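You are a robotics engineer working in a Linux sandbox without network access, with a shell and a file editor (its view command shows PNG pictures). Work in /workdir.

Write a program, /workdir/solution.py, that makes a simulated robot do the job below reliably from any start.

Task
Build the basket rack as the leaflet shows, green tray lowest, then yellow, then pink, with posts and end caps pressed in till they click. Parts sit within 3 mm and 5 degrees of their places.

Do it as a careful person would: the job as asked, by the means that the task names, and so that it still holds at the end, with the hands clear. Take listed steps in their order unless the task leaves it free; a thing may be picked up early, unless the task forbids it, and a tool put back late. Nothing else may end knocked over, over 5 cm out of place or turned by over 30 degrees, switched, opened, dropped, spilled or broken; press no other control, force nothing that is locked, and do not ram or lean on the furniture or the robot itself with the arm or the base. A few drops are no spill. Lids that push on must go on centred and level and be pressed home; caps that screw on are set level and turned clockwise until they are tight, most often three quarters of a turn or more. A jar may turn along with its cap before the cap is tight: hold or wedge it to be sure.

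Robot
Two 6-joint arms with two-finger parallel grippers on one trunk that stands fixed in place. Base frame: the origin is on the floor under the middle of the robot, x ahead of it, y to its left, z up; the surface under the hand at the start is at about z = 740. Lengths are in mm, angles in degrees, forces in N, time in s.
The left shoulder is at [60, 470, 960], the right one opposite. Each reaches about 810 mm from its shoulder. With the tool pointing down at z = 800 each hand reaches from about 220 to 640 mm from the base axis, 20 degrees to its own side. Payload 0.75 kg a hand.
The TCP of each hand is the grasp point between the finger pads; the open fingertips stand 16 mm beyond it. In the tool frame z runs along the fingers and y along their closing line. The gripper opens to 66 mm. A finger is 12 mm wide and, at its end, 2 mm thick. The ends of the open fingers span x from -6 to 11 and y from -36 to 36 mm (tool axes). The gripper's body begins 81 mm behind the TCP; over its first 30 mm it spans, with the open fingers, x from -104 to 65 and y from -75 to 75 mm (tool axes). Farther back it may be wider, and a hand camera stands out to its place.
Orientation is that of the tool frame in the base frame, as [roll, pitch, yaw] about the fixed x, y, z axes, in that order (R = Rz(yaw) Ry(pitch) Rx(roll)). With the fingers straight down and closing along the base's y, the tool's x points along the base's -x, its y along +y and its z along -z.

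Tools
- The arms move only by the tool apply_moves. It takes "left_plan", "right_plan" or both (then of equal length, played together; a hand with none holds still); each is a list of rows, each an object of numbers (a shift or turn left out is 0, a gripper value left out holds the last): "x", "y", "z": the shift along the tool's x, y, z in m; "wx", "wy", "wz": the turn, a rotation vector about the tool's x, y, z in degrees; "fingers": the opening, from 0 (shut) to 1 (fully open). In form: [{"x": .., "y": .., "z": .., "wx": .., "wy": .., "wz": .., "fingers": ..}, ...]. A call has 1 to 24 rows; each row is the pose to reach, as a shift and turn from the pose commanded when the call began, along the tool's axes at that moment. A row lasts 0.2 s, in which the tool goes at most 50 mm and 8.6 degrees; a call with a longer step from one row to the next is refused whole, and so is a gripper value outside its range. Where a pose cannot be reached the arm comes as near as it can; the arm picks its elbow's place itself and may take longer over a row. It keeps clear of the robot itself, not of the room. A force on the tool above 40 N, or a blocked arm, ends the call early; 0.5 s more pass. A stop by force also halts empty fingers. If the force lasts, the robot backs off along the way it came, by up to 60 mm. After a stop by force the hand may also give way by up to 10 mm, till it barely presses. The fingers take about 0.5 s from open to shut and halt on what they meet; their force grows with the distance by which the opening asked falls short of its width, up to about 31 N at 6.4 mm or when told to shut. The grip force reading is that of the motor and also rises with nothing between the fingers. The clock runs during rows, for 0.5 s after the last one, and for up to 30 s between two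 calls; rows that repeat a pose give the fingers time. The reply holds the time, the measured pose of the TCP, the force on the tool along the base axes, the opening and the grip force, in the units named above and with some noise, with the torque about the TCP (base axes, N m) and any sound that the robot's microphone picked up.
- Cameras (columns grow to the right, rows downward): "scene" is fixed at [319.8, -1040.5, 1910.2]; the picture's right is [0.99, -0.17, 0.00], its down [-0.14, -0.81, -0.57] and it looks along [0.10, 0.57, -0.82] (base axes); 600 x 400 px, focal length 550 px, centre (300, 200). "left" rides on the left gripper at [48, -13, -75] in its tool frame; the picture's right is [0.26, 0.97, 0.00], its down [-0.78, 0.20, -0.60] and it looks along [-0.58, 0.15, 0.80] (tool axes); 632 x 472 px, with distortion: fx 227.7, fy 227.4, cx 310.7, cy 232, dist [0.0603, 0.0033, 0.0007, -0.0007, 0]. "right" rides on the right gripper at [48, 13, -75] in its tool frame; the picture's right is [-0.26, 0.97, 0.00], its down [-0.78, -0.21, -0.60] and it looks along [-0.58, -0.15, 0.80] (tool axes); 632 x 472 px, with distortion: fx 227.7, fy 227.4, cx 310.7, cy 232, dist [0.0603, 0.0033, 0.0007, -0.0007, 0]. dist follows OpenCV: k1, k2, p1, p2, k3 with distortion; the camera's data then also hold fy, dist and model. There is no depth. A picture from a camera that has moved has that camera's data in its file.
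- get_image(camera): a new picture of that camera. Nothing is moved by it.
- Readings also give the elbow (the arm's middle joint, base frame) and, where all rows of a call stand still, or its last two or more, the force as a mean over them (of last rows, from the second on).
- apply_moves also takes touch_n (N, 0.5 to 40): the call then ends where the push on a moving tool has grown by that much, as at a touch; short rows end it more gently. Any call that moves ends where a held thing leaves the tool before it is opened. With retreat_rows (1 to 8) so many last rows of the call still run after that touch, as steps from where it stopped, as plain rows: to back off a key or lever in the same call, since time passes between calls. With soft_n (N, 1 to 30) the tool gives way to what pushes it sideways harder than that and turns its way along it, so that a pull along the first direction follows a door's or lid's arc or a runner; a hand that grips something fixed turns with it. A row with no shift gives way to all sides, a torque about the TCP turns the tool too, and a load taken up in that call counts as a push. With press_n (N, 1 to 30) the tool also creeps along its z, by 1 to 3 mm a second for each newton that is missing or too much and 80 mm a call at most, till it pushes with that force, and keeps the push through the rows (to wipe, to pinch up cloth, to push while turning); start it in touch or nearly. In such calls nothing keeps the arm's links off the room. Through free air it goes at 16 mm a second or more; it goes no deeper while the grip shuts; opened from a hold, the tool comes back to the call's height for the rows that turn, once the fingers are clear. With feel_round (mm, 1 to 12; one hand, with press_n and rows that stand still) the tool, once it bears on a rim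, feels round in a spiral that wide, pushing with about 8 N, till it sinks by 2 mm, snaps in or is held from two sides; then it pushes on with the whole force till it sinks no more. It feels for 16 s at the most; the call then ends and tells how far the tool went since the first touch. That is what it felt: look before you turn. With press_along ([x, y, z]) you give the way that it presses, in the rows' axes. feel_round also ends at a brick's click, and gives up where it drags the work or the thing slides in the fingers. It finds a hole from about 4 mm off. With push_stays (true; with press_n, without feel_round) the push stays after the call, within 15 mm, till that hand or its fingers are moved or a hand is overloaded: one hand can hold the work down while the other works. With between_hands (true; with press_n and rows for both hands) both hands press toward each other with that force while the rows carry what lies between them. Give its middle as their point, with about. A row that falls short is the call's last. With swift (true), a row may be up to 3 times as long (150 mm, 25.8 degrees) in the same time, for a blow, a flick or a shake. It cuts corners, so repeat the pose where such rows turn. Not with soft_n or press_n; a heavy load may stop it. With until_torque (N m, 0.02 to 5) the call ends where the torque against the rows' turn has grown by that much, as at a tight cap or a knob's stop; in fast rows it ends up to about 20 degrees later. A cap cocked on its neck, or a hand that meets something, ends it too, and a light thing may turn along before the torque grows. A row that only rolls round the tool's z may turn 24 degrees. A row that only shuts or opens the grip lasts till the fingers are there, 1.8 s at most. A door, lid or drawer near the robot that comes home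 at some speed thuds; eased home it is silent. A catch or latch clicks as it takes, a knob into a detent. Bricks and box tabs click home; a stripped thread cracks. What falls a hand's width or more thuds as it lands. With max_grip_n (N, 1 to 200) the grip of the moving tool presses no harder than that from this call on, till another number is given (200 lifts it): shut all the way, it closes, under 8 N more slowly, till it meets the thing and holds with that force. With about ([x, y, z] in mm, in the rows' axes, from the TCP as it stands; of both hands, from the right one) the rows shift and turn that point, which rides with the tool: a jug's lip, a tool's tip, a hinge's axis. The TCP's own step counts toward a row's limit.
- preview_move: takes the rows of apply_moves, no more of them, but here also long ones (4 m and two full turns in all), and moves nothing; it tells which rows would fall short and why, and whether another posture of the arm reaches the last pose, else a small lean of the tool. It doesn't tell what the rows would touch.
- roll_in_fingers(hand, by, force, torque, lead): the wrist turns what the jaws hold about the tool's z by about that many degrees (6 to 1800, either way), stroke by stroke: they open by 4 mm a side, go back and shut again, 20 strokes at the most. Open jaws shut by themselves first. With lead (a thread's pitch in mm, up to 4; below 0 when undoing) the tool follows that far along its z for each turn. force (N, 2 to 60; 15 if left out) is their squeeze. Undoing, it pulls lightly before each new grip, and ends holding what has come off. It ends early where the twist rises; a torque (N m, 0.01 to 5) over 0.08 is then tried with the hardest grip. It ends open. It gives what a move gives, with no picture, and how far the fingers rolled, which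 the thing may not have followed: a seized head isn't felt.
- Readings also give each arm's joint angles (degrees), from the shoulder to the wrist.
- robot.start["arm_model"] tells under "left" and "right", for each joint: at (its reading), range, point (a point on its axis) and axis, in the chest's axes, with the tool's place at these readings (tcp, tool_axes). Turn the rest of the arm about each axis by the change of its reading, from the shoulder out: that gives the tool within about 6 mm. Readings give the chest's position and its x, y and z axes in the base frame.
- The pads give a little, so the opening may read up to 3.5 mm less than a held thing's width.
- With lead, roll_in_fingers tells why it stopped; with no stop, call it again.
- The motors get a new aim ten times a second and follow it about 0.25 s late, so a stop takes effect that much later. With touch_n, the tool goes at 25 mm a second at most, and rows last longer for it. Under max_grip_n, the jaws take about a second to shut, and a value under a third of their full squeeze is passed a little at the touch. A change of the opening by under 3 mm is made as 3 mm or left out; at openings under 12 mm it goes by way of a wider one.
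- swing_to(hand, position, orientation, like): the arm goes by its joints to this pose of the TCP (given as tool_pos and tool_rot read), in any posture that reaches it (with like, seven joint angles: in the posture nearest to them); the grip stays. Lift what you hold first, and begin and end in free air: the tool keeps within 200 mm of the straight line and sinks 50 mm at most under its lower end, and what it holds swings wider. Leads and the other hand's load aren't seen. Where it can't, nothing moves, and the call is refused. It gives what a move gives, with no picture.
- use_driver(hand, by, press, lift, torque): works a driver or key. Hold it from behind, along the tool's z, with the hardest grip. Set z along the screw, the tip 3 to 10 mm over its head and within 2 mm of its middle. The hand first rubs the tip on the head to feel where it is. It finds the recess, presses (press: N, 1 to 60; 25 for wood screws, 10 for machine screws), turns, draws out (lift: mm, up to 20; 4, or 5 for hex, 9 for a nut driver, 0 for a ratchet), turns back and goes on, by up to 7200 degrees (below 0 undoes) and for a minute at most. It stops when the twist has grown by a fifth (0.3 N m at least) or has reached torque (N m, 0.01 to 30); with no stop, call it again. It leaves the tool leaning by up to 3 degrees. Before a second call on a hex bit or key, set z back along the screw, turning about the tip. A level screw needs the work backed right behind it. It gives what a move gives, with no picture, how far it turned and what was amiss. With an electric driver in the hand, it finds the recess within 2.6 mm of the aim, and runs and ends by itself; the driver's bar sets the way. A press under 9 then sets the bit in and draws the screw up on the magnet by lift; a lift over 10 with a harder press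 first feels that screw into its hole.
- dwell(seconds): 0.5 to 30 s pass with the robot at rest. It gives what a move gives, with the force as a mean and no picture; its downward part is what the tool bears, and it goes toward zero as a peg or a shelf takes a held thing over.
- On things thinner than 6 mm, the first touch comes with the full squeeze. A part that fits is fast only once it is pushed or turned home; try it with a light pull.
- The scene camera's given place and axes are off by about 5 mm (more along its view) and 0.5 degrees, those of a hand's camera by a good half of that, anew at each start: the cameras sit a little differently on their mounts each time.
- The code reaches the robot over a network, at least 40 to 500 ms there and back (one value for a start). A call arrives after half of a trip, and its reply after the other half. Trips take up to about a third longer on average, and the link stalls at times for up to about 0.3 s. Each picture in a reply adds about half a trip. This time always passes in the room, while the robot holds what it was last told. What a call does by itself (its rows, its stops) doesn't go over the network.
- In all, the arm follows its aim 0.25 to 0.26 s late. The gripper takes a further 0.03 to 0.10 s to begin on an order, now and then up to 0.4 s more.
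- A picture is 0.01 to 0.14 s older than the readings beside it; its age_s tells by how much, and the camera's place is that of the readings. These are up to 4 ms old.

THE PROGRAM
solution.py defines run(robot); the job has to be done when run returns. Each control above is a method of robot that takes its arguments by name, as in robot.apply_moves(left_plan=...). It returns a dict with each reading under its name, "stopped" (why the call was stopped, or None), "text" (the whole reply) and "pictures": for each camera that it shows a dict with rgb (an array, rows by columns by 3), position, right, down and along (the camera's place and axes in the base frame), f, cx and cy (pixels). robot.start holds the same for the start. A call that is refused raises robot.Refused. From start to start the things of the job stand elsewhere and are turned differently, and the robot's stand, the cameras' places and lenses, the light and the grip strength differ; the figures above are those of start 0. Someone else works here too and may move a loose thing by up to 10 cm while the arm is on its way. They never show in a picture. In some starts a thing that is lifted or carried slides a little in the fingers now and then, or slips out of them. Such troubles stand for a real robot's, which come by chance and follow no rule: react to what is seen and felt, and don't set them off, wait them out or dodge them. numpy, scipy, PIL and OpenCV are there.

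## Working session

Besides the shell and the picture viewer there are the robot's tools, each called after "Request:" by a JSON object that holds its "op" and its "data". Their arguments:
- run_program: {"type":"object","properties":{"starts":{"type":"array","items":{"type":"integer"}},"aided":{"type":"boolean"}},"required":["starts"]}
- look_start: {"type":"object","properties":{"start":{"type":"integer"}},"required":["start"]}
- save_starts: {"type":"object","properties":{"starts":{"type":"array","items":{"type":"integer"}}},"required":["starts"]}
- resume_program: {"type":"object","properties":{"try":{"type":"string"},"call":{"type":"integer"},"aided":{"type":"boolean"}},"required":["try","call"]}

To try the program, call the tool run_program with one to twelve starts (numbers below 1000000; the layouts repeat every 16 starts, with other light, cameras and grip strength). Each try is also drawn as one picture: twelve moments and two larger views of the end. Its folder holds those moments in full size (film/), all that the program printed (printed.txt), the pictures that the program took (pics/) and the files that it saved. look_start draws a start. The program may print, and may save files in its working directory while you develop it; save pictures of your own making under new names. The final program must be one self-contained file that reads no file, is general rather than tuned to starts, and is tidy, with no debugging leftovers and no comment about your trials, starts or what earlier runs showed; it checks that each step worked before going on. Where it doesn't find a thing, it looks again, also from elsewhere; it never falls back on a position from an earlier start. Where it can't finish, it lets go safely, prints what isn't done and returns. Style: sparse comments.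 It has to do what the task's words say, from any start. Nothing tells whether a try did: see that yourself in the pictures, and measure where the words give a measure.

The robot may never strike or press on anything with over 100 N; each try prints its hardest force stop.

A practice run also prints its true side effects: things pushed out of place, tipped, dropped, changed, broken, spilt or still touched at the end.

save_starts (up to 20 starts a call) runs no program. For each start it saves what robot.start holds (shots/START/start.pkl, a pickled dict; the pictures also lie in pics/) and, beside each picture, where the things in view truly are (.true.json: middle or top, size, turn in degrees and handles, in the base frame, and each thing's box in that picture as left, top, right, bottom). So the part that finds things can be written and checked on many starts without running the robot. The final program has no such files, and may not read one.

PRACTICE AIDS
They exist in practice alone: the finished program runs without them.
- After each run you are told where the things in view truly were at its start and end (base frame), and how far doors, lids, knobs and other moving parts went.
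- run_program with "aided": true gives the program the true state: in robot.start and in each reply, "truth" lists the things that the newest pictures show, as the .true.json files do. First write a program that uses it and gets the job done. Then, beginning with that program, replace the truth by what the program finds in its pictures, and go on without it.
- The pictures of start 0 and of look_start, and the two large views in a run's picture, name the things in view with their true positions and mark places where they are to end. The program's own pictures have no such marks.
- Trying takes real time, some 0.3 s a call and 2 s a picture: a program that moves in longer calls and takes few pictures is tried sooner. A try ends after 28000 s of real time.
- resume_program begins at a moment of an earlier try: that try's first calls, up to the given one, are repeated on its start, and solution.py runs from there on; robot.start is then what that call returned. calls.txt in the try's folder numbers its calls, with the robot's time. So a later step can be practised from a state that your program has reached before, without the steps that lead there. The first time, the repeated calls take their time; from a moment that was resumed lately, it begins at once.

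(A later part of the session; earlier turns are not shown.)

```bash
cd /workdir && cat dev/job.py
```

```text
TOUR={'right':[(420,-620,950,0,-22,0),(420,-470,950,10,-22,0),(500,-400,930,-25,-8,0),(410,-310,940,0,-22,0),(390,-170,930,20,-18,0),(490,-230,930,45,0,0),
               (530,-170,930,5,28,0),(540,-270,930,85,30,0),(560,-200,930,45,40,150),(530,-40,930,50,40,150),(480,0,930,55,20,0)],
      'left':[(410,260,950,0,-22,0),(380,120,930,-15,-18,0),(490,190,930,15,-3,0),(540,250,930,-85,30,0),(490,30,930,-45,15,0),
              (560,160,930,-45,40,-150),(470,-60,920,-55,38,-150),(420,0,920,-45,18,0)]}
RING=([(0,0),(0,8.85),(.02,8.85),(.02,0)],); FEET=SOCKETS*[1,1,0]
def trusted(g): return g and g['n']>45 and g['margin']>5 and g['cost']<40
class Job(World):
    def __init__(s,robot):
        s.bot=Bot(robot); super().__init__([s.bot.arm['right'],s.bot.arm['left']])
        s.busy=s.arms[0]; s.held=s.carried=s.focus=s.intent=None; s.dice=np.random.default_rng(0); s.parked=set(); s.lost=0
    def other(s,arm): return s.arms[arm is s.arms[0]]
    def other_solids(s,arm): return arm_solids(s.other(arm),s.other(arm).q)
    def load(s,arm):
        if s.held and arm is s.busy: return skin_of(s.held.kind,s.held.o,s.held.a)
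    def travel(s,arm,q,w=None):
        way=route(arm,s.room(extra=s.other_solids(arm)),arm.q,q,max(w or 0,arm.width),s.load(arm))
        if not way: raise Fault('no clear way')
        s.parked.discard(arm); arm.follow(way,w and min(1,w/66),False)
    def park(s,arm):
        if arm not in s.parked:
            s.travel(arm,ik(arm.h,[300,SH[arm.h][1]*1.1,1050],DOWN)); s.parked.add(arm)
    def go(s,arm,q,w=None):
        s.park(s.other(arm))
        if not s.held: s.busy=arm
        s.travel(arm,q,w)

    def survey(s):
        views=[]
        for arm in s.arms:
            own=[]
            for pose in TOUR[arm.h]:
                s.go(arm,ik(arm.h,np.array(pose[:3],float),toolR(*pose[3:]))); own.append(arm.look())
            arm.wood=wood_tone(own); views+=own
            for v in own: v.kinds=kinds(v,arm.wood)
        s.study(views)
    def study(s,views):
        trays=np.array([rough_tray(views,c)[1] for c in COLOURS])
        for sure,margin in ((40,4),(8,1.5)):
            seen=[(v,k,find_grid(v,COLOURS[k],*flat(t),sure)) for v in views for k,t in enumerate(trays) if np.hypot(*(v.p[:2]-t[:2]))<420]
            seen=[(v,k,g['R'].T@(v.p-g['p']),g['R'].T@v.R) for v,k,g in seen if g and g['n']>45 and g['margin']>margin]
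            trays,misfit=s.bot.calibrate(seen,trays)
            for v in views: s.bot.arm[v.hand].place(v)
        note('cal',len(misfit),np.sort(misfit)[-4:],trays.ravel())
        s.trays={c:flat(t) for c,t in zip(COLOURS,trays)}; s.edges,s.leaflet,s.holders=furniture(views)
        s.update_parts(views); s.focus=s.trays['green'][0]
    def update_parts(s,views,centre=None):
        near,right,left=s.edges; free=(MAPX>near)&(MAPY>right)&(MAPY<left)&(MAPX<900); cells=np.stack([MAPX,MAPY],-1)
        if s.leaflet is not None: u,w=local(s.leaflet,MAPX,MAPY); free&=(u<-10)|(abs(w)>300)
        away=np.zeros(free.shape) if centre is None else np.hypot(MAPX-centre[0],MAPY-centre[1])
        free&=away<240; seen=lambda z:cv2.erode((top_map(views,z+11,['white'])[1]>.15).astype(np.uint8),np.ones((15,15),np.uint8))>0
        standing=[] if centre is None else s.check_sockets(views); floors=[]; upright=np.ones(free.shape,bool) if s.leaflet is None else (u<-130)|(abs(w)>300)
        for v in views:
            for part in s.fitted()+standing: mask_out(v,outline(part.shape,part.o,UP,v.p)[0])
        for n,(p,R) in enumerate(s.trays[c] for c in COLOURS):
            gap=rect_gap(plan_of(p,R),cells,(128,76)); inside=gap==0; free&=~inside; upright&=gap>20
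            if n>=s.top and centre is not None: floors.append((p[2]+GRID_Z,inside&(away<240)))
        cell=lambda p:tuple(np.clip((p.c[:2]-cells[0,0])//2,0,np.array(free.shape)-1).astype(int))
        for z,area in [(TABLE,free)]+floors:
            area=area&seen(z)
            if not area.any(): continue
            sure=area&(away<170); found=[p for p in find_parts(views,area,upright,z,centre is not None) if sure[cell(p)]]
            s.loose=found+[p for p in s.loose if not sure[cell(p)] and all(np.linalg.norm(p.c-f.c)>15 for f in found)]
        s.loose+=standing; note('parts',sum(p.kind=='post' for p in s.loose),sum(p.kind=='cap' for p in s.loose))
    def check_sockets(s,views):
        """The parts that stand loose in the rack's open sockets."""
        out=[]
        for k in s.vacant():
            H=s.socket(k); part=s.lodger(k); s.loose=[p for p in s.loose if p is not part]
            if len(seen_in(views,H))>1:
                part=max((Part(s.kind,H-UP*d,UP).refit(views,(1.5,1.5,2),4,floor=H[2]+1) for d in (2,6)),key=lambda p:p.good)
                x,y,z=part.o+part.a*(part.long-8); pale=top_map(views,z,['pale'],np.array([[x]]),np.array([[y]]))[0].item(); note('  socket',k,round(part.good,2),round(pale,2))
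                if part.good<.45 or pale<.5: continue
            if part and s.bot.snaps>len(s.seated): s.seated.add((s.top,k))
            elif part: out.append(part)
        return out
    def vantages(s,arm,c,far=(220,),leans=(0,15,30),skip=()):
        """Postures from which the arm's camera has a clear view of a point, past the fingers and their load, with their costs."""
        room=s.room(); sight=s.room(skip); home=bearing(c-SH[arm.h]); load=s.load(arm); out=[]
        for turn in (0,-25,25,-50,50):
            for lean in leans:
                for side in (0,) if load is None else (-.55,.55):
                    for dist in far:
                        R=toolR(home+turn,lean); d=R@unit([-.1,side,1]); q=arm.solve(c-d*dist-R@MOUNT[arm.h][0],R)
                        if q is None or (room.posture(arm,q,66 if load is None else 21,load)<[15,TABLE+105]).any(): continue
                        if sight.gap(c-d*np.arange(60,dist,15)[:,None])>3: out.append((strain(q)+abs(turn)/100+abs(q[5])/150+abs(dist-far[0])/200+ramp(lean,30,55),q))
        return sorted(out,key=lambda t:t[0])
    def look(s,arm):
        v=arm.look()
        if s.held and arm is s.busy: s.check_held(arm,v); p,R=v.tool; mask_out(v,outline(s.held.shape,p+R@s.held.o,R@s.held.a,v.p)[0])
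        return v
    def look_round(s,c,n=3):
        """Pictures of a place from a few well-spread points."""
        arms=[s.busy] if s.held else s.arms; views=[]; c=np.array(c,float)
        options=[(cost+(arm is not s.busy)+.5*s.dice.random(),arm,q) for arm in arms for cost,q in s.vantages(arm,c,(220,300,160),(0,15,30,42,52))]
        while options and len(views)<n:
            crowd=lambda arm,q:sum(3*ramp(np.linalg.norm(fk(arm.h,q)[0]-v.tool[0]),140,0) for v in views)
            _,arm,q=options.pop(int(np.argmin([cost+crowd(arm,q) for cost,arm,q in options])))
            s.go(arm,q,None if s.held else 66); views.append(s.look(arm))
        return views
    def see_tray(s,v,colour,pose=None,sure=8,pivot=(0,0,0)):
        n=COLOURS.index(colour); p,R=pose or s.trays[colour]; g=find_grid(v,colour,p,R,sure,pivot,TABLE+n*TIER if n<=s.top and not pose else None)
        if not g: note('  grid',colour,None); return None
        shift=np.linalg.norm(g['p']-p+(g['R']-R)@pivot); note('  grid',colour[0],g['n'],round(g['margin']),round(g['cost']),round(shift,1))
        if trusted(g) or g['n']>24 and shift<5 and g['margin']>1: return g['p'],g['R']
    def update_trays(s,views):
        """Brings the trays in view up to date; the next one to go on the rack may be at any height."""
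        for n,colour in list(enumerate(COLOURS))[s.top:]:
            heights=[TABLE+n*TIER] if n==s.top else TABLE+np.arange(0,n*TIER+30,27.5) if n==s.top+1 else [TABLE]
            old=bearing(s.trays[colour][1][:,0]); found=[]
            for (score,t),z in sorted(((rough_tray(views,colour,z),z) for z in heights),key=lambda t:-t[0][0])[:3]:
                if score>.2 and not found:
                    t[2]=old+(t[2]-old+90)%180-90; found=[g for g in (find_grid(v,colour,*flat(t,z),30) for v in views) if trusted(g)]
            if found: g=max(found,key=lambda g:g['n']); s.place_tray(colour,g['p'],g['R']); note('  tray',colour,g['p'],to_rpy(g['R']))
        s.check_stacked()
    def check_stacked(s):
        if s.top<2 and not s.vacant():
            p,R=s.trays[COLOURS[s.top+1]]; below=flat(s.rack,TABLE+(s.top+1)*TIER); e=(p+FEET@R.T)[:,None]-(below[0]+FEET@below[1].T)
            s.top+=bool((np.abs(e)<[7,7,4.5]).all(2).any(1).all())
    def rescan(s,c):
        c=np.r_[c[:2],max([TABLE]+[p[2]+44 for p,R in s.trays.values() if rect_gap(plan_of(p,R),c)<25])]
        views=s.look_round(c); note('rescan',np.array(c),len(views))
        if views: s.update_trays(views); s.update_parts(views,c)
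    def search_table(s,everywhere=False):
        near,right,left=s.edges
        spots=[np.array([near+x,y,TABLE]) for x in (100,290,470) for y in np.linspace(right+120,left-120,5)]
        p,R=flat(s.rack); ring=[(-185,0),(185,0),(-85,135),(85,135),(-85,-135),(85,-135),(0,0)]
        spots=[c for c in spots if rect_gap(s.rack,c)>70]+[p+R@[u,v,0] for u,v in ring]
        for c in sorted(spots,key=lambda c:np.hypot(*(c-s.focus)[:2])):
            if everywhere or s.lacking()>s.lost: s.rescan(c)
        s.lost=s.lacking()
    def lacking(s):
        known=[p.kind for p in s.loose+[s.held] if p]+['cap' if n==2 else 'post' for n,k in s.seated]
        return max(0,8-known.count('post'))+max(0,4-known.count('cap'))

    def recheck(s,part,views):
        fit=part.refit(views,(3,3,1.5),3,(12,8,5,3,2))
        if part.kind=='post' and abs(part.a[2])<.7:
            fit=fit.settle(views,trust=.1)
            if fit.good<.7: fit=max(fit,part.settle(views,True,.1),key=lambda p:p.good)
        if part.kind=='cap' and len(views)>1 and (fit.good<.72 or fit.a[2]<.9): fit=fit.tumble(views,.08)
        note('  part',fit.c-part.c,round(fit.good,2),'turned'*bool(fit.a@part.a<0))
        if min(fit.good,fit.refit(views[-1:],(1,1,1),1,(3,2)).good+.1)<(.58 if part.kind=='cap' and len(views)>1 else .4-.1*(part.kind=='cap')): raise Fault('the part is not where it was')
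        if part.kind=='cap' and abs(fit.a[2])>.85: a=UP*np.sign(fit.a[2]); fit=Part('cap',fit.c-a*10.5,a)
        same=fit.a@part.a>.97 and np.linalg.norm(fit.c-part.c)<8; part.o,part.a=fit.o,fit.a
        return same
    def take(s,arm,part,g):
        s.focus=part.c; s.intent=arm,grip_pose(part,g); s.go(arm,g['q'],g['w']); views=[arm.look()]
        if not s.recheck(part,views): return False
        p,R=grip_pose(part,g); arm.line(way_in(g,p,R)[1],R); views.append(arm.look())
        if not s.recheck(part,views): return False
        for other in s.loose:
            if other is not part and np.linalg.norm(other.c-part.c)<90:
                fit=other.refit(views,(2,2,1),2)
                if fit.good>.45: other.o,other.a=fit.o,fit.a
        found=try_grip(arm,s.room([part]),part,g,g['variants'])
        if not found: return False
        g=found[1]; p,R=grip_pose(part,g); pre=way_in(g,p,R)[1]
        arm.servo(p+(pre-p)*.45,R,n=2,fingers=g['w']/66); e=arm.servo(p,R,step=6)
        if np.linalg.norm(e)>4.5: raise Fault('the fingers did not reach the part')
        arm.grip(0); note('  grip',e,arm.width,round(g['gap'],1))
        if not 16<arm.width<24: raise Fault('the grip missed')
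        s.held=held_as(part,g); s.loose.remove(part)
        arm.line(arm.pose()[0]+UP*45,R,step=10,free=False)
        return True
    def check_held(s,arm,v):
        h=s.held; cams=[(v,*arm.eye())]; pivot=-h.o@h.a; c=h.o+pivot*h.a; side=np.cross(h.a,[0,1,0])
        if arm.width<14: raise Fault('the part has left the fingers')
        if h.vague: return
        fit=lambda o,a:fit_round(h.shape,o,a,cams,(2,.7,2),3,pivot,keep=in_sight(-1e9),bias=.15); worth=lambda f:f['good']+.5*f['ends']
        best=fit(h.o,h.a)
        if worth(best)<(1.15 if h.kind=='post' else .9):
            note('  held poor',round(best['good'],2),round(best['ends'],2))
            starts=[(c+h.a*d+side*e-rv([0,t,0])@h.a*pivot,rv([0,t,0])@h.a) for d in (0,-5,5,-11,11) for e in (0,-4,4) for t in (0,-10,10)]
            best=max([best]+[fit(*t) for t in starts],key=lambda f:worth(f)-.05*(f is not best))
            if h.kind=='post':
                back=max((fit(best['o']+best['a']*(h.long+d),-best['a']) for d in (0,7,-7)),key=worth)
                if worth(back)>worth(best)+.15: best=back
        note('  held',best['o']-h.o,round(np.degrees(np.linalg.norm(best['a']-h.a)),1),round(best['good'],2),round(best['ends'],2))
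        h.good=best['good']*(best['a']@h.a>.9)
        if best['good']>.3: h.o,h.a=best['o'],best['a']
    def find_socket(s,v,H):
        f=fit_round(RING,H,UP,[(v,v.p,v.R)],(2,2,.4),.01,reach=(6,4,3,2),keep=in_sight()); note('  ring',f['o']-H,round(f['good'],2),f['n'])
        return f['n']>11,f['o'] if f['good']>.4 and f['n']>11 else None
    def press(s,arm,most,sink):
        """Pushes straight down, harder and harder, till a snap is heard."""
        q0=arm.qc; per_newton=np.degrees(-jac(arm.h,arm.q)[2]/STIFF); p0=arm.pose()[0]; snaps=s.bot.snaps
        try:
            for force in range(4,most+1,4):
                arm.send([q0+per_newton*force]*2)
                if s.bot.snaps>snaps or np.linalg.norm(arm.pose()[0]-p0)>sink: break
            note('  press',force,arm.pose()[0]-p0,arm.force); arm.send([q0+per_newton*f for f in (force/2+2,4,4)])
        except Fault: pass
        return s.bot.snaps>snaps
    def seat(s,arm,sockets):
        colour=COLOURS[s.top]; plan=s.plan_socket(arm,s.held,sockets,s.room())[1]
        if not plan: return s.lay(arm,s.other(arm))
        centre=s.trays[colour][0]+UP*GRID_Z; s.focus=centre
        options=s.vantages(arm,centre,(200,250),(0,15,30,42))
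        if options: s.go(arm,min(options,key=lambda t:t[0]+np.abs(t[1]-plan[2]).sum()/100)[1])
        pose=s.see_tray(s.look(arm),colour)
        if pose: s.place_tray(colour,*pose)
        elif options: raise Fault('the rack is not where it was')
        plan=s.plan_socket(arm,s.held,sockets,s.room())[1]
        if not plan or s.held.good<.58: return s.lay(arm,s.other(arm))
        k,R0,q=plan; H=s.socket(k); held=s.held; s.intent=arm,(H-R0@held.o,R0); s.go(arm,q); snaps=s.bot.snaps
        def aim(dz,off=0):
            R=rv(np.degrees(np.cross(R0@held.a,UP)))@R0; return H+UP*dz+off-R@held.o,R
        def error(): p,R=arm.pose(); return p+R@held.o-H
        def measure():
            nonlocal H
            v=s.look(arm); pose=s.see_tray(v,colour)
            if held.good<.45: raise Fault('the part has shifted in the fingers')
            if pose: s.place_tray(colour,*pose)
            shown,ring=s.find_socket(v,s.socket(k))
            if shown and not pose and ring is None: raise Fault('the socket is not where it was')
            H=s.socket(k) if ring is None else ring
        arm.line(*aim(30)); arm.line(*aim(13),step=8); measure()
        for off in [0,0]+[2.3*Rz(t)[:,0] for t in (0,180,120,300,240,60)]:
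            arm.line(*aim(5,off),step=6); measure(); arm.servo(*aim(4,off),tol=np.array([.9,.9,2]),n=3)
            e=error(); arm.path([aim(dz,off) for dz in (1,-.5,-1.5,-2.5,-5.5)],step=1.5,free=False); note('  in',e,error(),arm.force)
            if error()[2]<-2.8: break
            arm.line(*aim(6),step=4,free=False)
        else: raise Fault('the part does not enter the socket')
        s.press(arm,GRIP_PRESS,5); p,R=arm.pose(); s.held=None; arm.grip(32); arm.line(p-R[:,2]*38+UP*8,R,step=10,free=False)
        for _ in range(3):
            if s.bot.snaps==snaps: s.press_home(arm,s.standing(arm,held.kind,H),R)
        if s.bot.snaps==snaps: s.loose.append(s.standing(arm,held.kind,H)); raise Fault('the part does not click')
        s.seated.add((s.top,k))
    def standing(s,arm,kind,H):
        v=arm.look(); shape=Part(kind,H,UP).shape
        f=fit_round(shape,H-UP*6,UP,[(v,v.p,v.R)],(.7,.7,1.5),3,keep=in_sight(H[2]+1)); note('  stands',f['o']-H,np.degrees(f['a'][:2]),round(f['good'],2))
        if f['good']<.3: raise Fault('the part has left its socket')
        return Part(kind,f['o'],f['a'])
    def press_home(s,arm,part,R):
        """Presses a part that stands in its socket on its top, with shut fingers."""
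        corner=TIPS[(TIPS@R[2]).argmin()]; depth=5 if part.kind=='post' else 0; back=arm.pose()[0]
        p=part.o+part.a*part.long+unit(R[:,2]*[1,1,0])*depth*.5-R@corner; above=np.r_[back[:2],p[2]+14]
        arm.line(above,R); arm.grip(0); arm.servo(p+UP*8,R,tol=1,n=3); arm.servo(p+UP*2,R,n=2,step=4); arm.line(p-UP*(depth+1.5),R,step=2,free=False)
        note('  touch',arm.pose()[0]-p,arm.force); s.press(arm,32,8); arm.line(p+UP*14,R,step=6,free=False); arm.line(above,R); arm.grip(32); arm.line(back,R)
    def fetch(s,arm,part,g,k):
        if s.take(arm,part,g): s.seat(arm,[k])
    def relay(s,arm,part,g,taker):
        if s.take(arm,part,g): s.lay(arm,taker)
    def nudge(s,arm,part,way,R):
        s.focus=part.c; arm.mishaps.append((way[2],R)); s.go(arm,arm.solve(way[0],R),0)
        if s.recheck(part,[arm.look()]):
            arm.servo(way[1]+part.c-s.focus,R,n=2); arm.servo(way[2]+part.c-s.focus,R,step=6,n=2); arm.line(way[3],R,step=6,free=False); arm.line(way[4],R,step=10)
            s.rescan(part.c+(way[3]-way[2])*.8)
    def lay(s,arm,taker):
        s.look(arm); plan=s.plan_lay(arm,s.held,taker)[1] or s.plan_lay(arm,s.held,arm)[1]
        if not plan: raise Fault('no place to lay the part')
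        p,R,part=plan; s.focus=part.c; s.intent=arm,(p,R); s.go(arm,arm.solve(p+UP*60,R)); s.look(arm)
        R=rv(np.degrees(np.cross(R@s.held.a,part.a)))@R; p=part.o-R@s.held.o; p[2]=max(p[2]+.3,TABLE+1.5-(jaws(21)@R[2]).min())
        arm.line(p+UP*10,R); arm.servo(p,R,step=4,n=2); s.held=None; s.loose.append(part); arm.grip(32); arm.line(p+UP*60,R,step=10)
        s.recheck(part,[arm.look()])

    def take_tray(s,colour,arm,grip,goal):
        stacking=goal[0][2]>TABLE+50; eye=None; s.intent=arm,grip.tool(*s.trays[colour])
        if stacking:
            eye=s.watch(arm,colour,grip,goal); turn=Rz(180*(goal[1][:,0]@s.trays[COLOURS[s.top]][1][:,0]<0)); p,R=s.trays[COLOURS[s.top]]
            goal=flat(plan_of(p,R@turn),p[2]+TIER+32)
        s.focus=s.trays[colour][0]; way,R=rim_way(grip,s.trays[colour]); s.busy=arm
        (s.travel if stacking else s.go)(arm,arm.solve(way[3],R),grip.w)
        for k in (2,1):
            pose=s.see_tray(arm.look(),colour)
            if not pose: raise Fault('the tray is not where it was')
            moved=np.linalg.norm(pose[0]-s.trays[colour][0])>8; s.place_tray(colour,*pose)
            if moved: return
            way,R=rim_way(grip,pose); arm.servo(way[k],R,tol=1.5,n=2)
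        e=arm.servo(way[0],R,tol=1,step=7,n=3); arm.grip(0); note('  rim',e,arm.width,arm.force)
        if not 3<arm.width<(19 if grip.drag else 15): raise Fault('the grip missed the rim')
        start=s.trays[colour]; s.carried=colour,grip,arm.bias; s.rest=start
        if not grip.drag:
            arm.gain=.6; arm.line(way[0]+UP*30,R,step=6); s.check_carried(arm,colour,grip)
            start=flat(plan_of(*start),start[0][2]+30)
        s.haul_to(arm,colour,grip,start,goal if stacking or grip.drag else (goal[0]+UP*20,goal[1]))
        if stacking: s.lower_on_posts(arm,eye,colour,grip,turn)
        elif not grip.drag: s.set_down(arm,colour,grip,goal)
        s.let_go(arm)
        pose=s.see_tray((eye or arm).look(),colour,sure=15)
        if not pose: raise Fault('the tray is not where it was put')
        s.place_tray(colour,*pose); note('  put',pose[0],to_rpy(pose[1]))
        if stacking:
            s.check_stacked()
            if COLOURS[s.top]!=colour: raise Fault('the tray does not sit on the posts')
    def set_down(s,arm,colour,grip,goal):
        s.check_carried(arm,colour,grip); arm.line(*grip.tool(goal[0]+UP*8,goal[1]),step=6); arm.line(*grip.tool(*goal),step=4,free=False)
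    def put_back(s,arm):
        colour,grip,_=s.carried; p,R=grip.tray(*arm.pose()); clear=flat(plan_of(p,R),max(p[2]+10,s.perch(colour)[0][2]*(s.tray_gap(s.rack,plan_of(p,R))<10)))
        arm.line(*grip.tool(*clear),step=4,free=False); s.haul_to(arm,colour,grip,clear,(s.rest[0]+UP*20,s.rest[1])); s.set_down(arm,colour,grip,s.rest)
    def let_go(s,arm):
        colour,grip,arm.bias=s.carried; s.place_tray(colour,*grip.tray(*arm.pose())); s.focus=s.trays[colour][0]; s.carried=None
        arm.grip(grip.w); p,R=arm.pose(); arm.line(p-R[:,2]*48,R,step=8); arm.line(p-R[:,2]*48+UP*35,R)
    def haul_to(s,arm,colour,grip,start,goal):
        cost,Q=haul(arm,s.room([colour],extra=s.other_solids(arm)),grip,start,goal); note('  haul',round(cost,1))
        if Q is None: raise Fault('no clear way for the tray')
        arm.follow([arm.exact(*arm.nominal(q),q,2) for q in Q[1:]],free=not grip.drag)
    def check_carried(s,arm,colour,grip):
        v=arm.look(); p,R=grip.tray(*v.tool); c=p+R@grip.pivot
        for droop in (0,8,16):
            Rd=R@rv([0,-droop*np.sign(grip.pivot[0]),0]); pose=s.see_tray(v,colour,(c-Rd@grip.pivot,Rd),4,grip.pivot)
            if pose: break
        else: raise Fault('the tray is not in the hand')
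        p,R=v.tool; note('  carried',to_rv(grip.R.T@R.T@pose[1])); grip.p,grip.R=R.T@(pose[0]-p),R.T@pose[1]
    def watch(s,arm,colour,grip,goal):
        """Sets the other hand where its camera sees the rack's top and the tray that is to come."""
        eye=s.other(arm); top=COLOURS[s.top]; s.focus=s.trays[top][0]
        Q=haul(arm,s.room([colour]),grip,s.trays[colour],goal)[1]; c=goal[0]-UP*75; skin=grip.skin()
        aside=lambda room:all(room.posture(arm,q,12,skin)[0]>=20 for q in Q[::-2])
        options=[q for cost,q in s.vantages(eye,c,(300,340,380,420),(42,50,58),[colour]) if aside(Room(arm_solids(eye,q)))]
        if not options: eye=arm; options=[q for cost,q in s.vantages(arm,c,(220,300),skip=[colour])]
        if not options: raise Fault('no place to see the rack from')
        s.go(eye,options[0],66); pose=s.see_tray(eye.look(),top)
        if not pose: raise Fault('the rack is not where it was')
        s.place_tray(top,*pose)
        return eye
    def leg_errors(s,pose,turn):
        p,R=s.trays[COLOURS[s.top]]
        return pose[0]+FEET@pose[1].T-p-(FEET+UP*TIER)@(R@turn).T
    def lower_on_posts(s,arm,eye,colour,grip,turn):
        """The far legs go in first: the grip lets that end ride on the posts under the tray's own weight till it drops in."""
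        top=COLOURS[s.top]; end=-np.sign(grip.pivot[0]); far=FEET[:,0]*end>0
        def measure(hanging):
            v=eye.look(); p,R=arm.pose(); below=s.see_tray(v,top)
            pose=s.see_tray(v,colour,grip.tray(p,R)) or s.see_tray(arm.look(),colour,grip.tray(p,R),6,grip.pivot)
            if not pose: raise Fault('the tray is not in the hand')
            if below: s.place_tray(top,*below)
            if hanging: grip.p,grip.R=R.T@(pose[0]-p),R.T@pose[1]
            e=s.leg_errors(pose,turn); note('  legs',e[~far].mean(0),e[far].mean(0),'roll',round(e[0,2]-e[1,2],1),arm.force); return e
        def aim(near,away,off=(0,0,0)):
            p,R=s.trays[top]
            return grip.tool(p+R[:,2]*(TIER+(near+away)/2)+off,R@turn@Ry(end*np.degrees((near-away)/252)))
        def stir(near,away,r): return [aim(near,away,Rz(t)[:,0]*r) for t in range(0,720,60)]+[aim(near,away)]
        measure(True)
        for attempt in range(5):
            arm.line(*aim(24,20),step=6); measure(True); arm.servo(*aim(20,15),n=3,step=6); measure(True)
            arm.line(*aim(16,1),step=2,free=False)
            for r in (0,1.5,2.5):
                if r: arm.path(stir(16,1,r),step=3,free=False)
                if measure(False)[far,2].max()<7: break
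            else: continue
            arm.path([aim(z,0) for z in (13,11,10,9,6)],step=2,free=False)
            for r in (0,1.5,2.5):
                if r: arm.path(stir(7,0,r)+[aim(6,0)],step=3,free=False)
                if measure(False)[:,2].max()<8.7: break
            else: continue
            arm.line(*aim(-1,-1),step=2,free=False)
            if measure(False)[:,2].max()<5: return
        raise Fault('the legs do not enter the posts')

    def recover(s):
        arm=s.busy
        if s.intent: s.intent[0].mishaps.append(s.intent[1]); s.intent=None
        if s.held and arm.width<14: s.held=None; s.focus=np.r_[arm.pose()[0][:2],TABLE]
        if s.carried:
            if arm.width>3 and not s.carried[1].drag:
                try: s.put_back(arm)
                except Fault as fault: note('FAULT',fault)
            s.let_go(arm)
        else:
            if not s.held: arm.grip(max(arm.width,30))
            p,R=arm.pose()
            for step in (UP*45,UP*30-R[:,2]*25,-R[:,2]*30):
                if arm.solve(p+step,R) is not None: arm.line(p+step,R,step=10); break
        s.rescan(s.focus)
    def build(s):
        s.survey(); troubled=searched=False; tries=0
        for _ in range(70):
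            checkpoint(s)
            try:
                if troubled: troubled=False; s.recover()
                if len(s.seated)==12: break
                tries=tries+1 if s.held else 0
                if s.held: s.seat(s.busy,[k for k in s.far_first() if not s.lodger(k)]) if s.held.kind==s.kind and tries%2 else s.lay(s.busy,s.busy); continue
                s.search_table(); move=s.next_move()
                if move: describe(move); getattr(s,move[0])(*move[1:])
                elif searched: break
                else: s.search_table(True)
                searched=not move
            except Fault as fault: note('FAULT',fault); troubled=True; faults(s)
        for arm in s.arms: s.park(arm)
GRIP_PRESS=28
```

```bash
cd /workdir && cat dev/base.py dev/kin.py dev/vis.py dev/core.py dev/dbg.py dev/off.py
```

```text
import numpy as np, cv2, pickle, time
from itertools import product
from scipy.spatial.transform import Rotation as Rot

def rpy(a): return Rot.from_euler('xyz', a, degrees=True).as_matrix()
def to_rpy(R): return Rot.from_matrix(R).as_euler('xyz', degrees=True)
def rv(v): return Rot.from_rotvec(np.asarray(v,float), degrees=True).as_matrix()
def to_rv(R): return Rot.from_matrix(R).as_rotvec(degrees=True)
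def unit(v): v=np.asarray(v,float); return v/np.linalg.norm(v)
DOWN=np.diag([-1.,1,-1])
def toolR(az, lean=0, roll=0):
    return rv([0,0,az])@rv([0,-lean,0])@DOWN@rv([0,0,roll])


SH={'left':np.array([60.,470,960]),'right':np.array([60.,-470,960])}
SG={'left':np.array([-1.,1,1,-1,1,-1]),'right':np.ones(6)}
L1,A1,L2,L3=np.hypot(300,60),np.degrees(np.arctan2(60,300)),300.,200.
LO=np.array([-175,-104,2,-175,-105,-175.]); HI=np.array([175,70,178,175,126,175.])
def Rz(a):
    c,s=np.cos(np.radians(a)),np.sin(np.radians(a)); return np.array([[c,-s,0],[s,c,0],[0,0,1]])
def Ry(a):
    c,s=np.cos(np.radians(a)),np.sin(np.radians(a)); return np.array([[c,0,s],[0,1,0],[-s,0,c]])
def joints(r,h):
    q=np.array(r[h+'_joint angles'],float)[[0,1,3,4,5,6]]; return q*SG[h]
def fk(h,q):
    A=Rz(q[0]); e=SH[h]+A@Ry(q[1]+A1)[:,2]*L1; B=A@Ry(q[1]+q[2]); w=e+B[:,2]*L2
    R=B@Rz(q[3])@Ry(q[4])@Rz(q[5]); return w+R[:,2]*L3,R
def ik(h,p,R,near=None):
    w=np.asarray(p,float)-R[:,2]*L3-SH[h]; d=np.linalg.norm(w)
    if d>L1+L2-1e-6: return None
    a=np.degrees(np.arctan2(w[1],w[0])); th=np.degrees(np.arctan2(np.hypot(w[0],w[1]),w[2]))
    al=np.degrees(np.arccos((L1**2+d*d-L2**2)/(2*L1*d))); be=np.degrees(np.arccos((L2**2+d*d-L1**2)/(2*L2*d)))
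    s=th-al-A1; e=th+be-s
    M=(Rz(a)@Ry(s+e)).T@R
    p5=np.degrees(np.arccos(np.clip(M[2,2],-1,1))); r4=np.degrees(np.arctan2(M[1,2],M[0,2])); r6=np.degrees(np.arctan2(M[2,1],-M[2,0]))
    wrap=lambda x:(x+180)%360-180
    S=[np.array([a,s,e,r4,p5,r6]),np.array([a,s,e,wrap(r4+180),-p5,wrap(r6+180)])]
    if near is None: return S[0]
    return min(S,key=lambda q:np.abs(q-near).sum())
def like(h,q):
    q=q*SG[h]; return [float(x) for x in [q[0],q[1],0,q[2],q[3],q[4],q[5]]]
CAMP={'left':np.array([48.,-13,-75]),'right':np.array([48.,13,-75])}
def cam_of(p): return np.array(p['position'],float),np.column_stack([p['right'],p['down'],p['along']])
def jac(h,q):
    A=Rz(q[0]); e=SH[h]+A@Ry(q[1]+A1)[:,2]*L1; B=A@Ry(q[1]+q[2]); w=e+B[:,2]*L2; C=B@Rz(q[3]); R=C@Ry(q[4])@Rz(q[5]); p=w+R[:,2]*L3
    ax=np.array([[0,0,1.],A[:,1],A[:,1],B[:,2],C[:,1],R[:,2]]); o=np.array([SH[h],SH[h],e,w,w,w])
    return np.vstack([np.cross(ax,p-o).T/1000,ax.T])

class View:
    def __init__(s,pic):
        s.rgb=np.asarray(pic['rgb']); s.h,s.w=s.rgb.shape[:2]
        s.K=np.array([[pic['f'],0,pic['cx']],[0,pic.get('fy',pic['f']),pic['cy']],[0,0,1.]])
        s.dist=np.array(pic.get('dist',np.zeros(5)),float)
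        s.p,R=cam_of(pic); u,_,v=np.linalg.svd(R); s.R=u@v
    def rays(s,px):
        n=cv2.undistortPointsIter(np.asarray(px,float).reshape(-1,1,2)+OFF,s.K,s.dist,None,None,(3,30,1e-9)).reshape(-1,2)
        return np.column_stack([n,np.ones(len(n))])
    def pix(s,c):
        c=np.asarray(c,float); z=np.maximum(c[...,2],1e-3); x=np.clip(c[...,0]/z,-3,3); y=np.clip(c[...,1]/z,-3,3); r=x*x+y*y
        k1,k2,p1,p2,k3=s.dist; g=1+r*(k1+r*(k2+r*k3))
        return np.stack([s.K[0,0]*(x*g+2*p1*x*y+p2*(r+2*x*x))+s.K[0,2]-OFF, s.K[1,1]*(y*g+p1*(r+2*y*y)+2*p2*x*y)+s.K[1,2]-OFF],-1)
    def proj(s,P): return s.pix((np.asarray(P,float)-s.p)@s.R)
    def onplane(s,px,z):
        d=s.rays(px)@s.R.T; return s.p+d*((z-s.p[2])/d[:,2])[:,None]
OFF=0.5
def rect(v,x0,x1,y0,y1,z,k=4,pose=None):
    X,Y=np.meshgrid(np.arange(x0,x1,1/k),np.arange(y1,y0,-1/k)); P=np.stack([X,Y,0*X+z],-1)
    u=(v.proj(P) if pose is None else v.pix(P@pose[1].T+pose[0])).astype(np.float32)
    return cv2.remap(v.rgb,u[...,0],u[...,1],cv2.INTER_CUBIC)

MOUNT={'right':(np.array([48.,13,-74]),rv([-25.68,-33.37,100.8])),'left':(np.array([48.2,-12.8,-74.6]),rv([-31.16,-23.98,72.47]))}
PRIOR=np.array([1.5,.7,.7,3,3,2, 2.5,2.5,2.5, .3,.3,.3, 6,6,3, .3,.3, 1.5,1, .1,.1])
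STIFF=np.array([210,210,220,60,70,40.]); UP=np.array([0,0,1.]); TABLE=740.; REACH=596
class Fault(Exception): pass
def grav(q):
    s,c=np.sin(np.radians([q[1]+A1,q[1]+q[2],q[3],q[4]])),np.cos(np.radians([q[1]+A1,q[1]+q[2],q[3],q[4]]))
    t=.63*(s[1]*c[3]+c[1]*c[2]*s[3]); e=3.76*s[1]+t
    return np.array([0,6.47*s[0]+e,e,-.63*s[1]*s[2]*s[3],.63*(s[1]*c[2]*c[3]+c[1]*s[3]),0])
def fkx(h,q,x):
    g=grav(q); q=q+x[:6]; q[1:3]+=x[19:21]*(g[1:3]-[8,3.5])
    A=rv([x[15],x[16],0])@Rz(q[0]); e=SH[h]+x[12:15]+A@Ry(q[1]+A1)[:,2]*(L1+x[17]); B=A@Ry(q[1]+q[2]); w=e+B[:,2]*(L2+x[18])
    R=B@Rz(q[3])@Ry(q[4])@Rz(q[5]); return w+R[:,2]*L3,R
def within(q,m=3): return bool((q>LO+m).all() and (q<HI-m).all())
def strain(q):
    """Cost of a posture that is near the end of the reach, a straight wrist or a joint's end."""
    span=np.sqrt(L1**2+L2**2+2*L1*L2*np.cos(np.radians(q[2]-A1))); up=lambda x,a,b:min(1,max(0,(x-a)/(b-a)))
    return 3*up(span,555,596)**2+3*up(q[4],38,11)**2+up(abs(q[3]),80,170)+up(abs(q[5]),120,170)+up(q[2],120,155)
PLAY=np.array([.07,.07,.15,.2,.2,.25])
def joint_step(h,q,dp,dR,damping=1e-5):
    A=jac(h,q)*np.array([1,1,1,.2,.2,.2])[:,None]
    return np.linalg.solve(A.T@A+damping*np.eye(6),A.T@np.r_[np.degrees(dp/1000),.2*to_rv(dR)])
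class Arm:
    def __init__(s,bot,h):
        s.b=bot; s.h=h; s.x=np.zeros(len(PRIOR)); s.wood=None; s.bias=np.zeros(6); s.gain=.3; s.mishaps=[]; s.qc=s.q-s.sag(s.q)[0]
    @property
    def q(s):
        """The joints' readings, refined by the finer reading of the tool's pose."""
        r=s.b.last; q=joints(r,s.h); p,R=fk(s.h,q)
        return q+joint_step(s.h,q,r[s.h+'_tool_pos']-p,rpy(r[s.h+'_tool_rot'])@R.T,1e-3)
    @property
    def force(s): return np.array(s.b.last[s.h+'_force'])
    @property
    def width(s): return s.b.last[s.h+'_gripper_width']
    def correct(s,p,R,q,x=None):
        p0,R0=fk(s.h,q); p1,R1=fkx(s.h,q,s.x if x is None else x); return p+p1-p0,R1@R0.T@R
    def regret(s,p,R):
        """Cost of a pose like those at which something has gone wrong."""
        return sum(1.5*(np.trace(R.T@Rf)>2.75)+.4 for pf,Rf in s.mishaps if np.linalg.norm(p-pf)<35)
    def pose(s): return fkx(s.h,s.q,s.x)
    def eye(s,x=None):
        x=s.x if x is None else x; CP,CR=MOUNT[s.h]; return CP+x[6:9],rv(x[9:12])@CR
    def place(s,v,x=None):
        CP,CR=MOUNT[s.h]; Rt=v.R0@CR.T; p,R=s.correct(v.p0-Rt@CP,Rt,v.q,x); pc,Rc=s.eye(x)
        v.tool=p,R; v.p,v.R=p+R@pc,R@Rc
    def look(s):
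        v=View(s.b.call('get_image',camera=s.h)['pictures'][s.h]); v.p0,v.R0,v.q,v.hand,v.width=v.p,v.R,s.q,s.h,s.width
        s.place(v); s.b.keep(v)
        if s.wood is not None: v.kinds=kinds(v,s.wood)
        return v
    def sag(s,q):
        g=grav(q); return g*[0,.16,.135,.8,.6,0],np.array([.2,.098*abs(g[1])+.02,.42,.22,.04,.33])
    def solve(s,p,R):
        """Joint readings for a true pose, to about 2 mm, or None where the arm works badly."""
        p=p-s.x[12:15]; w=p-R[:,2]*L3-SH[s.h]
        if not 200**2<w@w<REACH**2: return None
        q=ik(s.h,p,R)-s.x[:6]
        if within(q,6) and q[2]<155 and min(q[4],q[4]+s.x[4])>11 and q[4]<(100 if abs(q[5])>110 else 118): return q
    def trace(s,poses,step=15):
        """Joint readings along straight lines through the poses."""
        Q=[s.solve(*poses[0])]
        for (p0,R0),(p1,R1) in zip(poses,poses[1:]):
            w=to_rv(R0.T@R1); n=int(max(np.linalg.norm(p1-p0)/step,np.linalg.norm(w)*3/step))+1
            for i in range(1,n+1):
                q=s.solve(p0+(p1-p0)*i/n,R0@rv(w*i/n))
                if q is None or Q[-1] is None or np.abs(q-Q[-1]).max()>25: return None
                Q.append(q)
        return Q
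    def exact(s,p,R,q,n=4):
        for _ in range(n):
            p1,R1=fkx(s.h,q,s.x); q=q+joint_step(s.h,q,p-p1,R@R1.T)
        return q
    def send(s,qs,fingers=None,**kw):
        h=s.h; fine=[]; q0=s.qc
        for q in qs:
            step=np.abs([jac(h,q0+(q-q0)*t)@(q-q0) for t in (0,.25,.5,.75,1)]).reshape(5,2,3)
            n=int(max(np.abs(q-q0).max()/10,*np.linalg.norm(step,axis=2).max(0)/[2.3,7.5]))+1
            fine+=[q0+(q-q0)*(i+1)/n for i in range(n)]; q0=q
        if not all(within(q,0) for q in fine): raise Fault('a joint would pass its end')
        for k in range(0,len(fine),24):
            p0,R0=fk(h,s.qc); rows=[]
            for q in fine[k:k+24]:
                p,R=fk(h,q); row=dict(zip(('x','y','z','wx','wy','wz'),map(float,np.r_[R0.T@(p-p0)/1000,to_rv(R0.T@R)])))
                if fingers is not None: row['fingers']=float(fingers)
                rows.append(row)
            r=s.b.call('apply_moves',**{h+'_plan':rows},**kw); s.qc=q
            if r['stopped'] or 'out of reach' in r['text']:
                s.resync(); raise Fault(r['stopped'] or 'out of reach')
        return r
    def resync(s):
        s.qc=s.q
        try: s.swing(s.q)
        except Fault: pass
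    def swing(s,q):
        qc=q-s.sag(q)[0]; p,R=fk(s.h,qc)
        r=s.b.call('swing_to',hand=s.h,position=p.tolist(),orientation=to_rpy(R).tolist(),like=like(s.h,qc)); s.qc=qc
        if r['stopped']: s.qc=s.q; raise Fault(r['stopped'])
    def follow(s,Q,fingers=None,free=True):
        """Takes the joints along Q, making up for their sag and friction; in free air it learns from what is left."""
        anchor=s.q; aims=[]
        for q in Q:
            anchor=np.clip(anchor,q-PLAY,q+PLAY); sag,friction=s.sag(q); aims.append(q-sag-s.bias+friction*(q-anchor)/PLAY)
        s.send(aims+aims[-1:],fingers)
        if free: s.bias=np.clip(s.bias+s.gain*np.clip(s.q-Q[-1],-.7,.7),-1,1); s.gain=max(.2,s.gain/(1+s.gain))
    def path(s,poses,step=15,fingers=None,free=True):
        q=s.q; Q=[]
        for (p0,R0),(p1,R1) in zip([s.pose()]+poses,poses):
            w=to_rv(R0.T@R1); n=int(max(np.linalg.norm(p1-p0)/step,np.linalg.norm(w)/min(5,step/4)))+1
            for i in range(1,n+1):
                goal=p0+(p1-p0)*i/n; before,q=q,s.exact(goal,R0@rv(w*i/n),q); Q.append(q)
                if np.linalg.norm(fkx(s.h,q,s.x)[0]-goal)>1 or np.abs(q-before).max()>40: raise Fault('the way is out of reach')
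        s.follow(Q,fingers,free)
    def line(s,p,R=None,step=15,fingers=None,free=True): s.path([(p,s.pose()[1] if R is None else R)],step,fingers,free)
    def nominal(s,q): p,R=fk(s.h,q+s.x[:6]); return p+s.x[12:15],R
    def servo(s,p,R,tol=1.2,n=4,step=15,fingers=None):
        for i in range(n):
            s.line(p,R,step,fingers); e=s.pose()[0]-p
            if (np.abs(e)<tol).all(): break
        return e
    def grip(s,mm): s.follow([s.q]*2,min(1,mm/66),False)
class Bot:
    def __init__(s,robot):
        s.r=robot; s.last=robot.start; s.log=[]; s.views=[]; s.snaps=0
        s.arm={h:Arm(s,h) for h in ('left','right')}
    def call(s,name,**kw):
        try: r=getattr(s.r,name)(**kw)
        except s.r.Refused as why: raise Fault(f'refused: {why}')
        if 'left_tool_pos' in r:
            s.last=r
            for l in r['text'].split('\n'):
                if not l.startswith(('left','right','chest','time_s','stops so')): note('  TEXT',l[:110])
                if l.startswith('heard'): s.snaps+=l.count('snap')-l.count('pop')
        if 'truth' in r: s.truth=r['truth']
        s.log.append((name,kw,{k:v for k,v in r.items() if k!='pictures'})); return r
    def calibrate(s,obs,trays):
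        """obs: (view, tray number, camera place and axes in that tray's frame)."""
        n=len(PRIOR); arms=list(s.arm.values()); x=np.r_[arms[0].x,arms[1].x,np.ravel(trays)]; w=np.ones(len(obs))
        def misfit(x):
            for v in {id(o[0]):o[0] for o in obs}.values():
                i=arms.index(s.arm[v.hand]); arms[i].place(v,x[i*n:i*n+n])
            E=[]
            for v,k,pc,Rc in obs:
                t=x[2*n+3*k:][:3]; T=Rz(t[2]); E.append(np.r_[v.p-T@pc-[t[0],t[1],TABLE],4*to_rv(v.R@(T@Rc).T)])
            return np.array(E)
        P=np.diag(np.r_[.3/PRIOR,.3/PRIOR,np.full(3*len(trays),1e-3)]); x0=np.r_[np.zeros(2*n),np.ravel(trays)]
        for scale in (40,10,3,1.2):
            E=misfit(x); J=np.stack([(misfit(x+.01*e)-E)/.01 for e in np.eye(len(x))],-1); dx=0*x
            for _ in range(6):
                w=1/(1+(np.linalg.norm(E+J@dx,axis=1)/scale)**2)
                A=np.vstack([(J*w[:,None,None]).reshape(-1,len(x)),P]); dx=-np.linalg.lstsq(A,np.r_[(E*w[:,None]).ravel(),P@(x-x0)],rcond=None)[0]
            x=x+dx
        arms[0].x,arms[1].x=x[:n],x[n:2*n]
        return x[2*n:].reshape(-1,3),np.linalg.norm(misfit(x),axis=1)

import base64
LOG=[]; BOT=[None]; STATES=[]; NF=[0]; VERB=0; MAXF=6; STOP=None
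def note(*a):
    np.set_printoptions(precision=1,suppress=True,linewidth=250)
    b=BOT[0]; l=' '.join(str(x) for x in a); l=' '.join(l.split()).replace('[ ','[').replace(' ]',']')
    LOG.append(f"{len(b.log) if b else 0}/{len(b.views) if b else 0} {l}")
    if VERB or l.startswith(('FAULT','END')): print(LOG[-1])
def describe(m):
    if m[0]=='take_tray': note('== tray',m[1],m[2].h,'drag'*m[3].drag,m[3].pivot,m[4][0])
    elif m[0]=='nudge': note('== nudge',m[1].h,m[2],m[3][2],m[3][3]-m[3][2],m[4][:,2])
    else: note('==',m[0],m[1].h,m[2].kind,m[2].c,m[2].a,{k:m[3][k] for k in ('lean','flip','along','deep','w','aside')},m[4] if m[0]=='fetch' else m[4].h)
def state(s):
    P=lambda p:p and (p.kind,p.o,p.a)
    return dict(calls=len(s.bot.log),trays=dict(s.trays),loose=[P(p) for p in s.loose],held=P(s.held),seated=set(s.seated),top=s.top,holders=s.holders,leaflet=s.leaflet,edges=s.edges,site=s.site,
                busy=s.busy.h,parked=[a.h for a in s.parked],arms={a.h:(a.x,a.wood,a.qc) for a in s.arms},bias={a.h:a.bias for a in s.arms},focus=s.focus)
class Done(Exception): pass
def checkpoint(s):
    STATES.append(state(s)); open('notes.txt','w').write('\n'.join(LOG)+'\n')
    if STOP and STOP(s,len(STATES)): raise Done()
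def faults(s):
    NF[0]+=1
    if NF[0]>=MAXF: raise Done()
def restore(s,d):
    for k in ('trays','seated','top','holders','leaflet','edges','site','focus'): setattr(s,k,d[k])
    s.loose=[Part(*p) for p in d['loose']]; s.held=d['held'] and Part(*d['held']); s.busy=s.bot.arm[d['busy']]; s.parked={s.bot.arm[h] for h in d['parked']}
    for a in s.arms: a.x,a.wood,a.qc=d['arms'][a.h]; a.bias=d.get('bias',{}).get(a.h,a.bias)
    s.bot.log=[None]*d['calls']
cv2.setNumThreads(1)
def pack(v): return v if isinstance(v,dict) else {k:(cv2.imencode('.png',x)[1] if k=='rgb' else x) for k,x in v.__dict__.items() if k not in ('hue','tint','kinds','open')}
def keep(s,v):
    s.views.append(v)
    if len(s.views)>20 or STATE: s.views[:-1]=[pack(t) for t in s.views[:-1]]
def save(s): pickle.dump((s.log,[pack(v) for v in s.views],{h:a.x for h,a in s.arm.items()}),open('log.pkl','wb'))
Bot.keep=keep; Bot.save=save
STATE=None; MOVES=[]
_follow=Arm.follow
def follow(s,Q,fingers=None,free=True):
    p0=s.pose()[0]; q0=s.q; c0=s.qc.copy(); b=s.bias.copy(); _follow(s,Q,fingers,free)
    MOVES.append(dict(h=s.h,call=len(s.b.log),free=free,bias=b,p0=p0,p=fkx(s.h,Q[-1],s.x)[0],p1=s.pose()[0],q0=q0,c0=c0,q1=s.q,c1=s.qc.copy(),qt=Q[-1]))
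Arm.follow=follow
DROP=0; DROPT=0; JOB=[None]; DICE=np.random.default_rng(int(time.time())); PLAN={}
_send=Arm.send
def send(s,qs,fingers=None,**kw):
    j=JOB[0]; thing=j and (j.held or (j.carried and not j.carried[1].drag and j.carried[1]))
    if thing and j.busy is s and s.width>3:
        if id(thing) not in PLAN: PLAN[id(thing)]=[thing,s.b.last['time_s']+DICE.uniform(2,12 if j.held else 25) if DICE.random()<(DROP if j.held else DROPT) else 1e9]
        if s.b.last['time_s']+len(qs)*.2>PLAN[id(thing)][1]:
            PLAN[id(thing)][1]=1e9; k=int(DICE.integers(len(qs)))+1; _send(s,qs[:k]); _send(s,qs[k-1:k]*2,.6); j.held=None; j.focus=s.pose()[0]; j.carried and _send(s,qs[k-1:k]*2,0)
            note('== DROP',s.pose()[0]); raise Fault('test drop')
    return _send(s,qs,fingers,**kw)
Arm.send=send
def run(robot):
    job=Job(robot); BOT[0]=job.bot; JOB[0]=job
    if STATE: job.survey=lambda:restore(job,pickle.loads(base64.b64decode(STATE)))
    try: job.build()
    except Done: pass
    finally:
        note('END seated',len(job.seated),'top',job.top,'faults',NF[0],'t',job.bot.last['time_s'],'cpu',round(time.process_time()))
        open('notes.txt','w').write('\n'.join(LOG)+'\n'); pickle.dump(STATES,open('states.pkl','wb')); pickle.dump(MOVES,open('moves.pkl','wb')); job.bot.save()
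import sys,glob,pickle,numpy as np,cv2
sys.path.insert(0,'/workdir'); import solution as S; from solution import *
np.set_printoptions(precision=1,suppress=True,linewidth=200)
class Fake:
    class Refused(Exception): pass
def load(run,call=None,idx=None):
    "Job in the state of the last checkpoint at or before call, readings of that call"
    d=glob.glob(f'/workdir/runs/{run}')[0]; ST=pickle.load(open(d+'/states.pkl','rb')); L,D,X=pickle.load(open(d+'/log.pkl','rb'))
    st=ST[idx] if idx is not None else [t for t in ST if t['calls']<=call][-1]; call=call or st['calls']
    r=Fake(); r.start=[l[2] for l in L[:call] if l and 'left_tool_pos' in l[2]][-1]
    j=Job(r); restore(j,st); j.D=D; j.L=L; S.BOT[0]=j.bot; return j
def view(j,n):
    v=View.__new__(View); v.__dict__.update(j.D[n-1]); v.rgb=cv2.imdecode(v.rgb,1); v.kinds=kinds(v,j.bot.arm[v.hand].wood); return v
```

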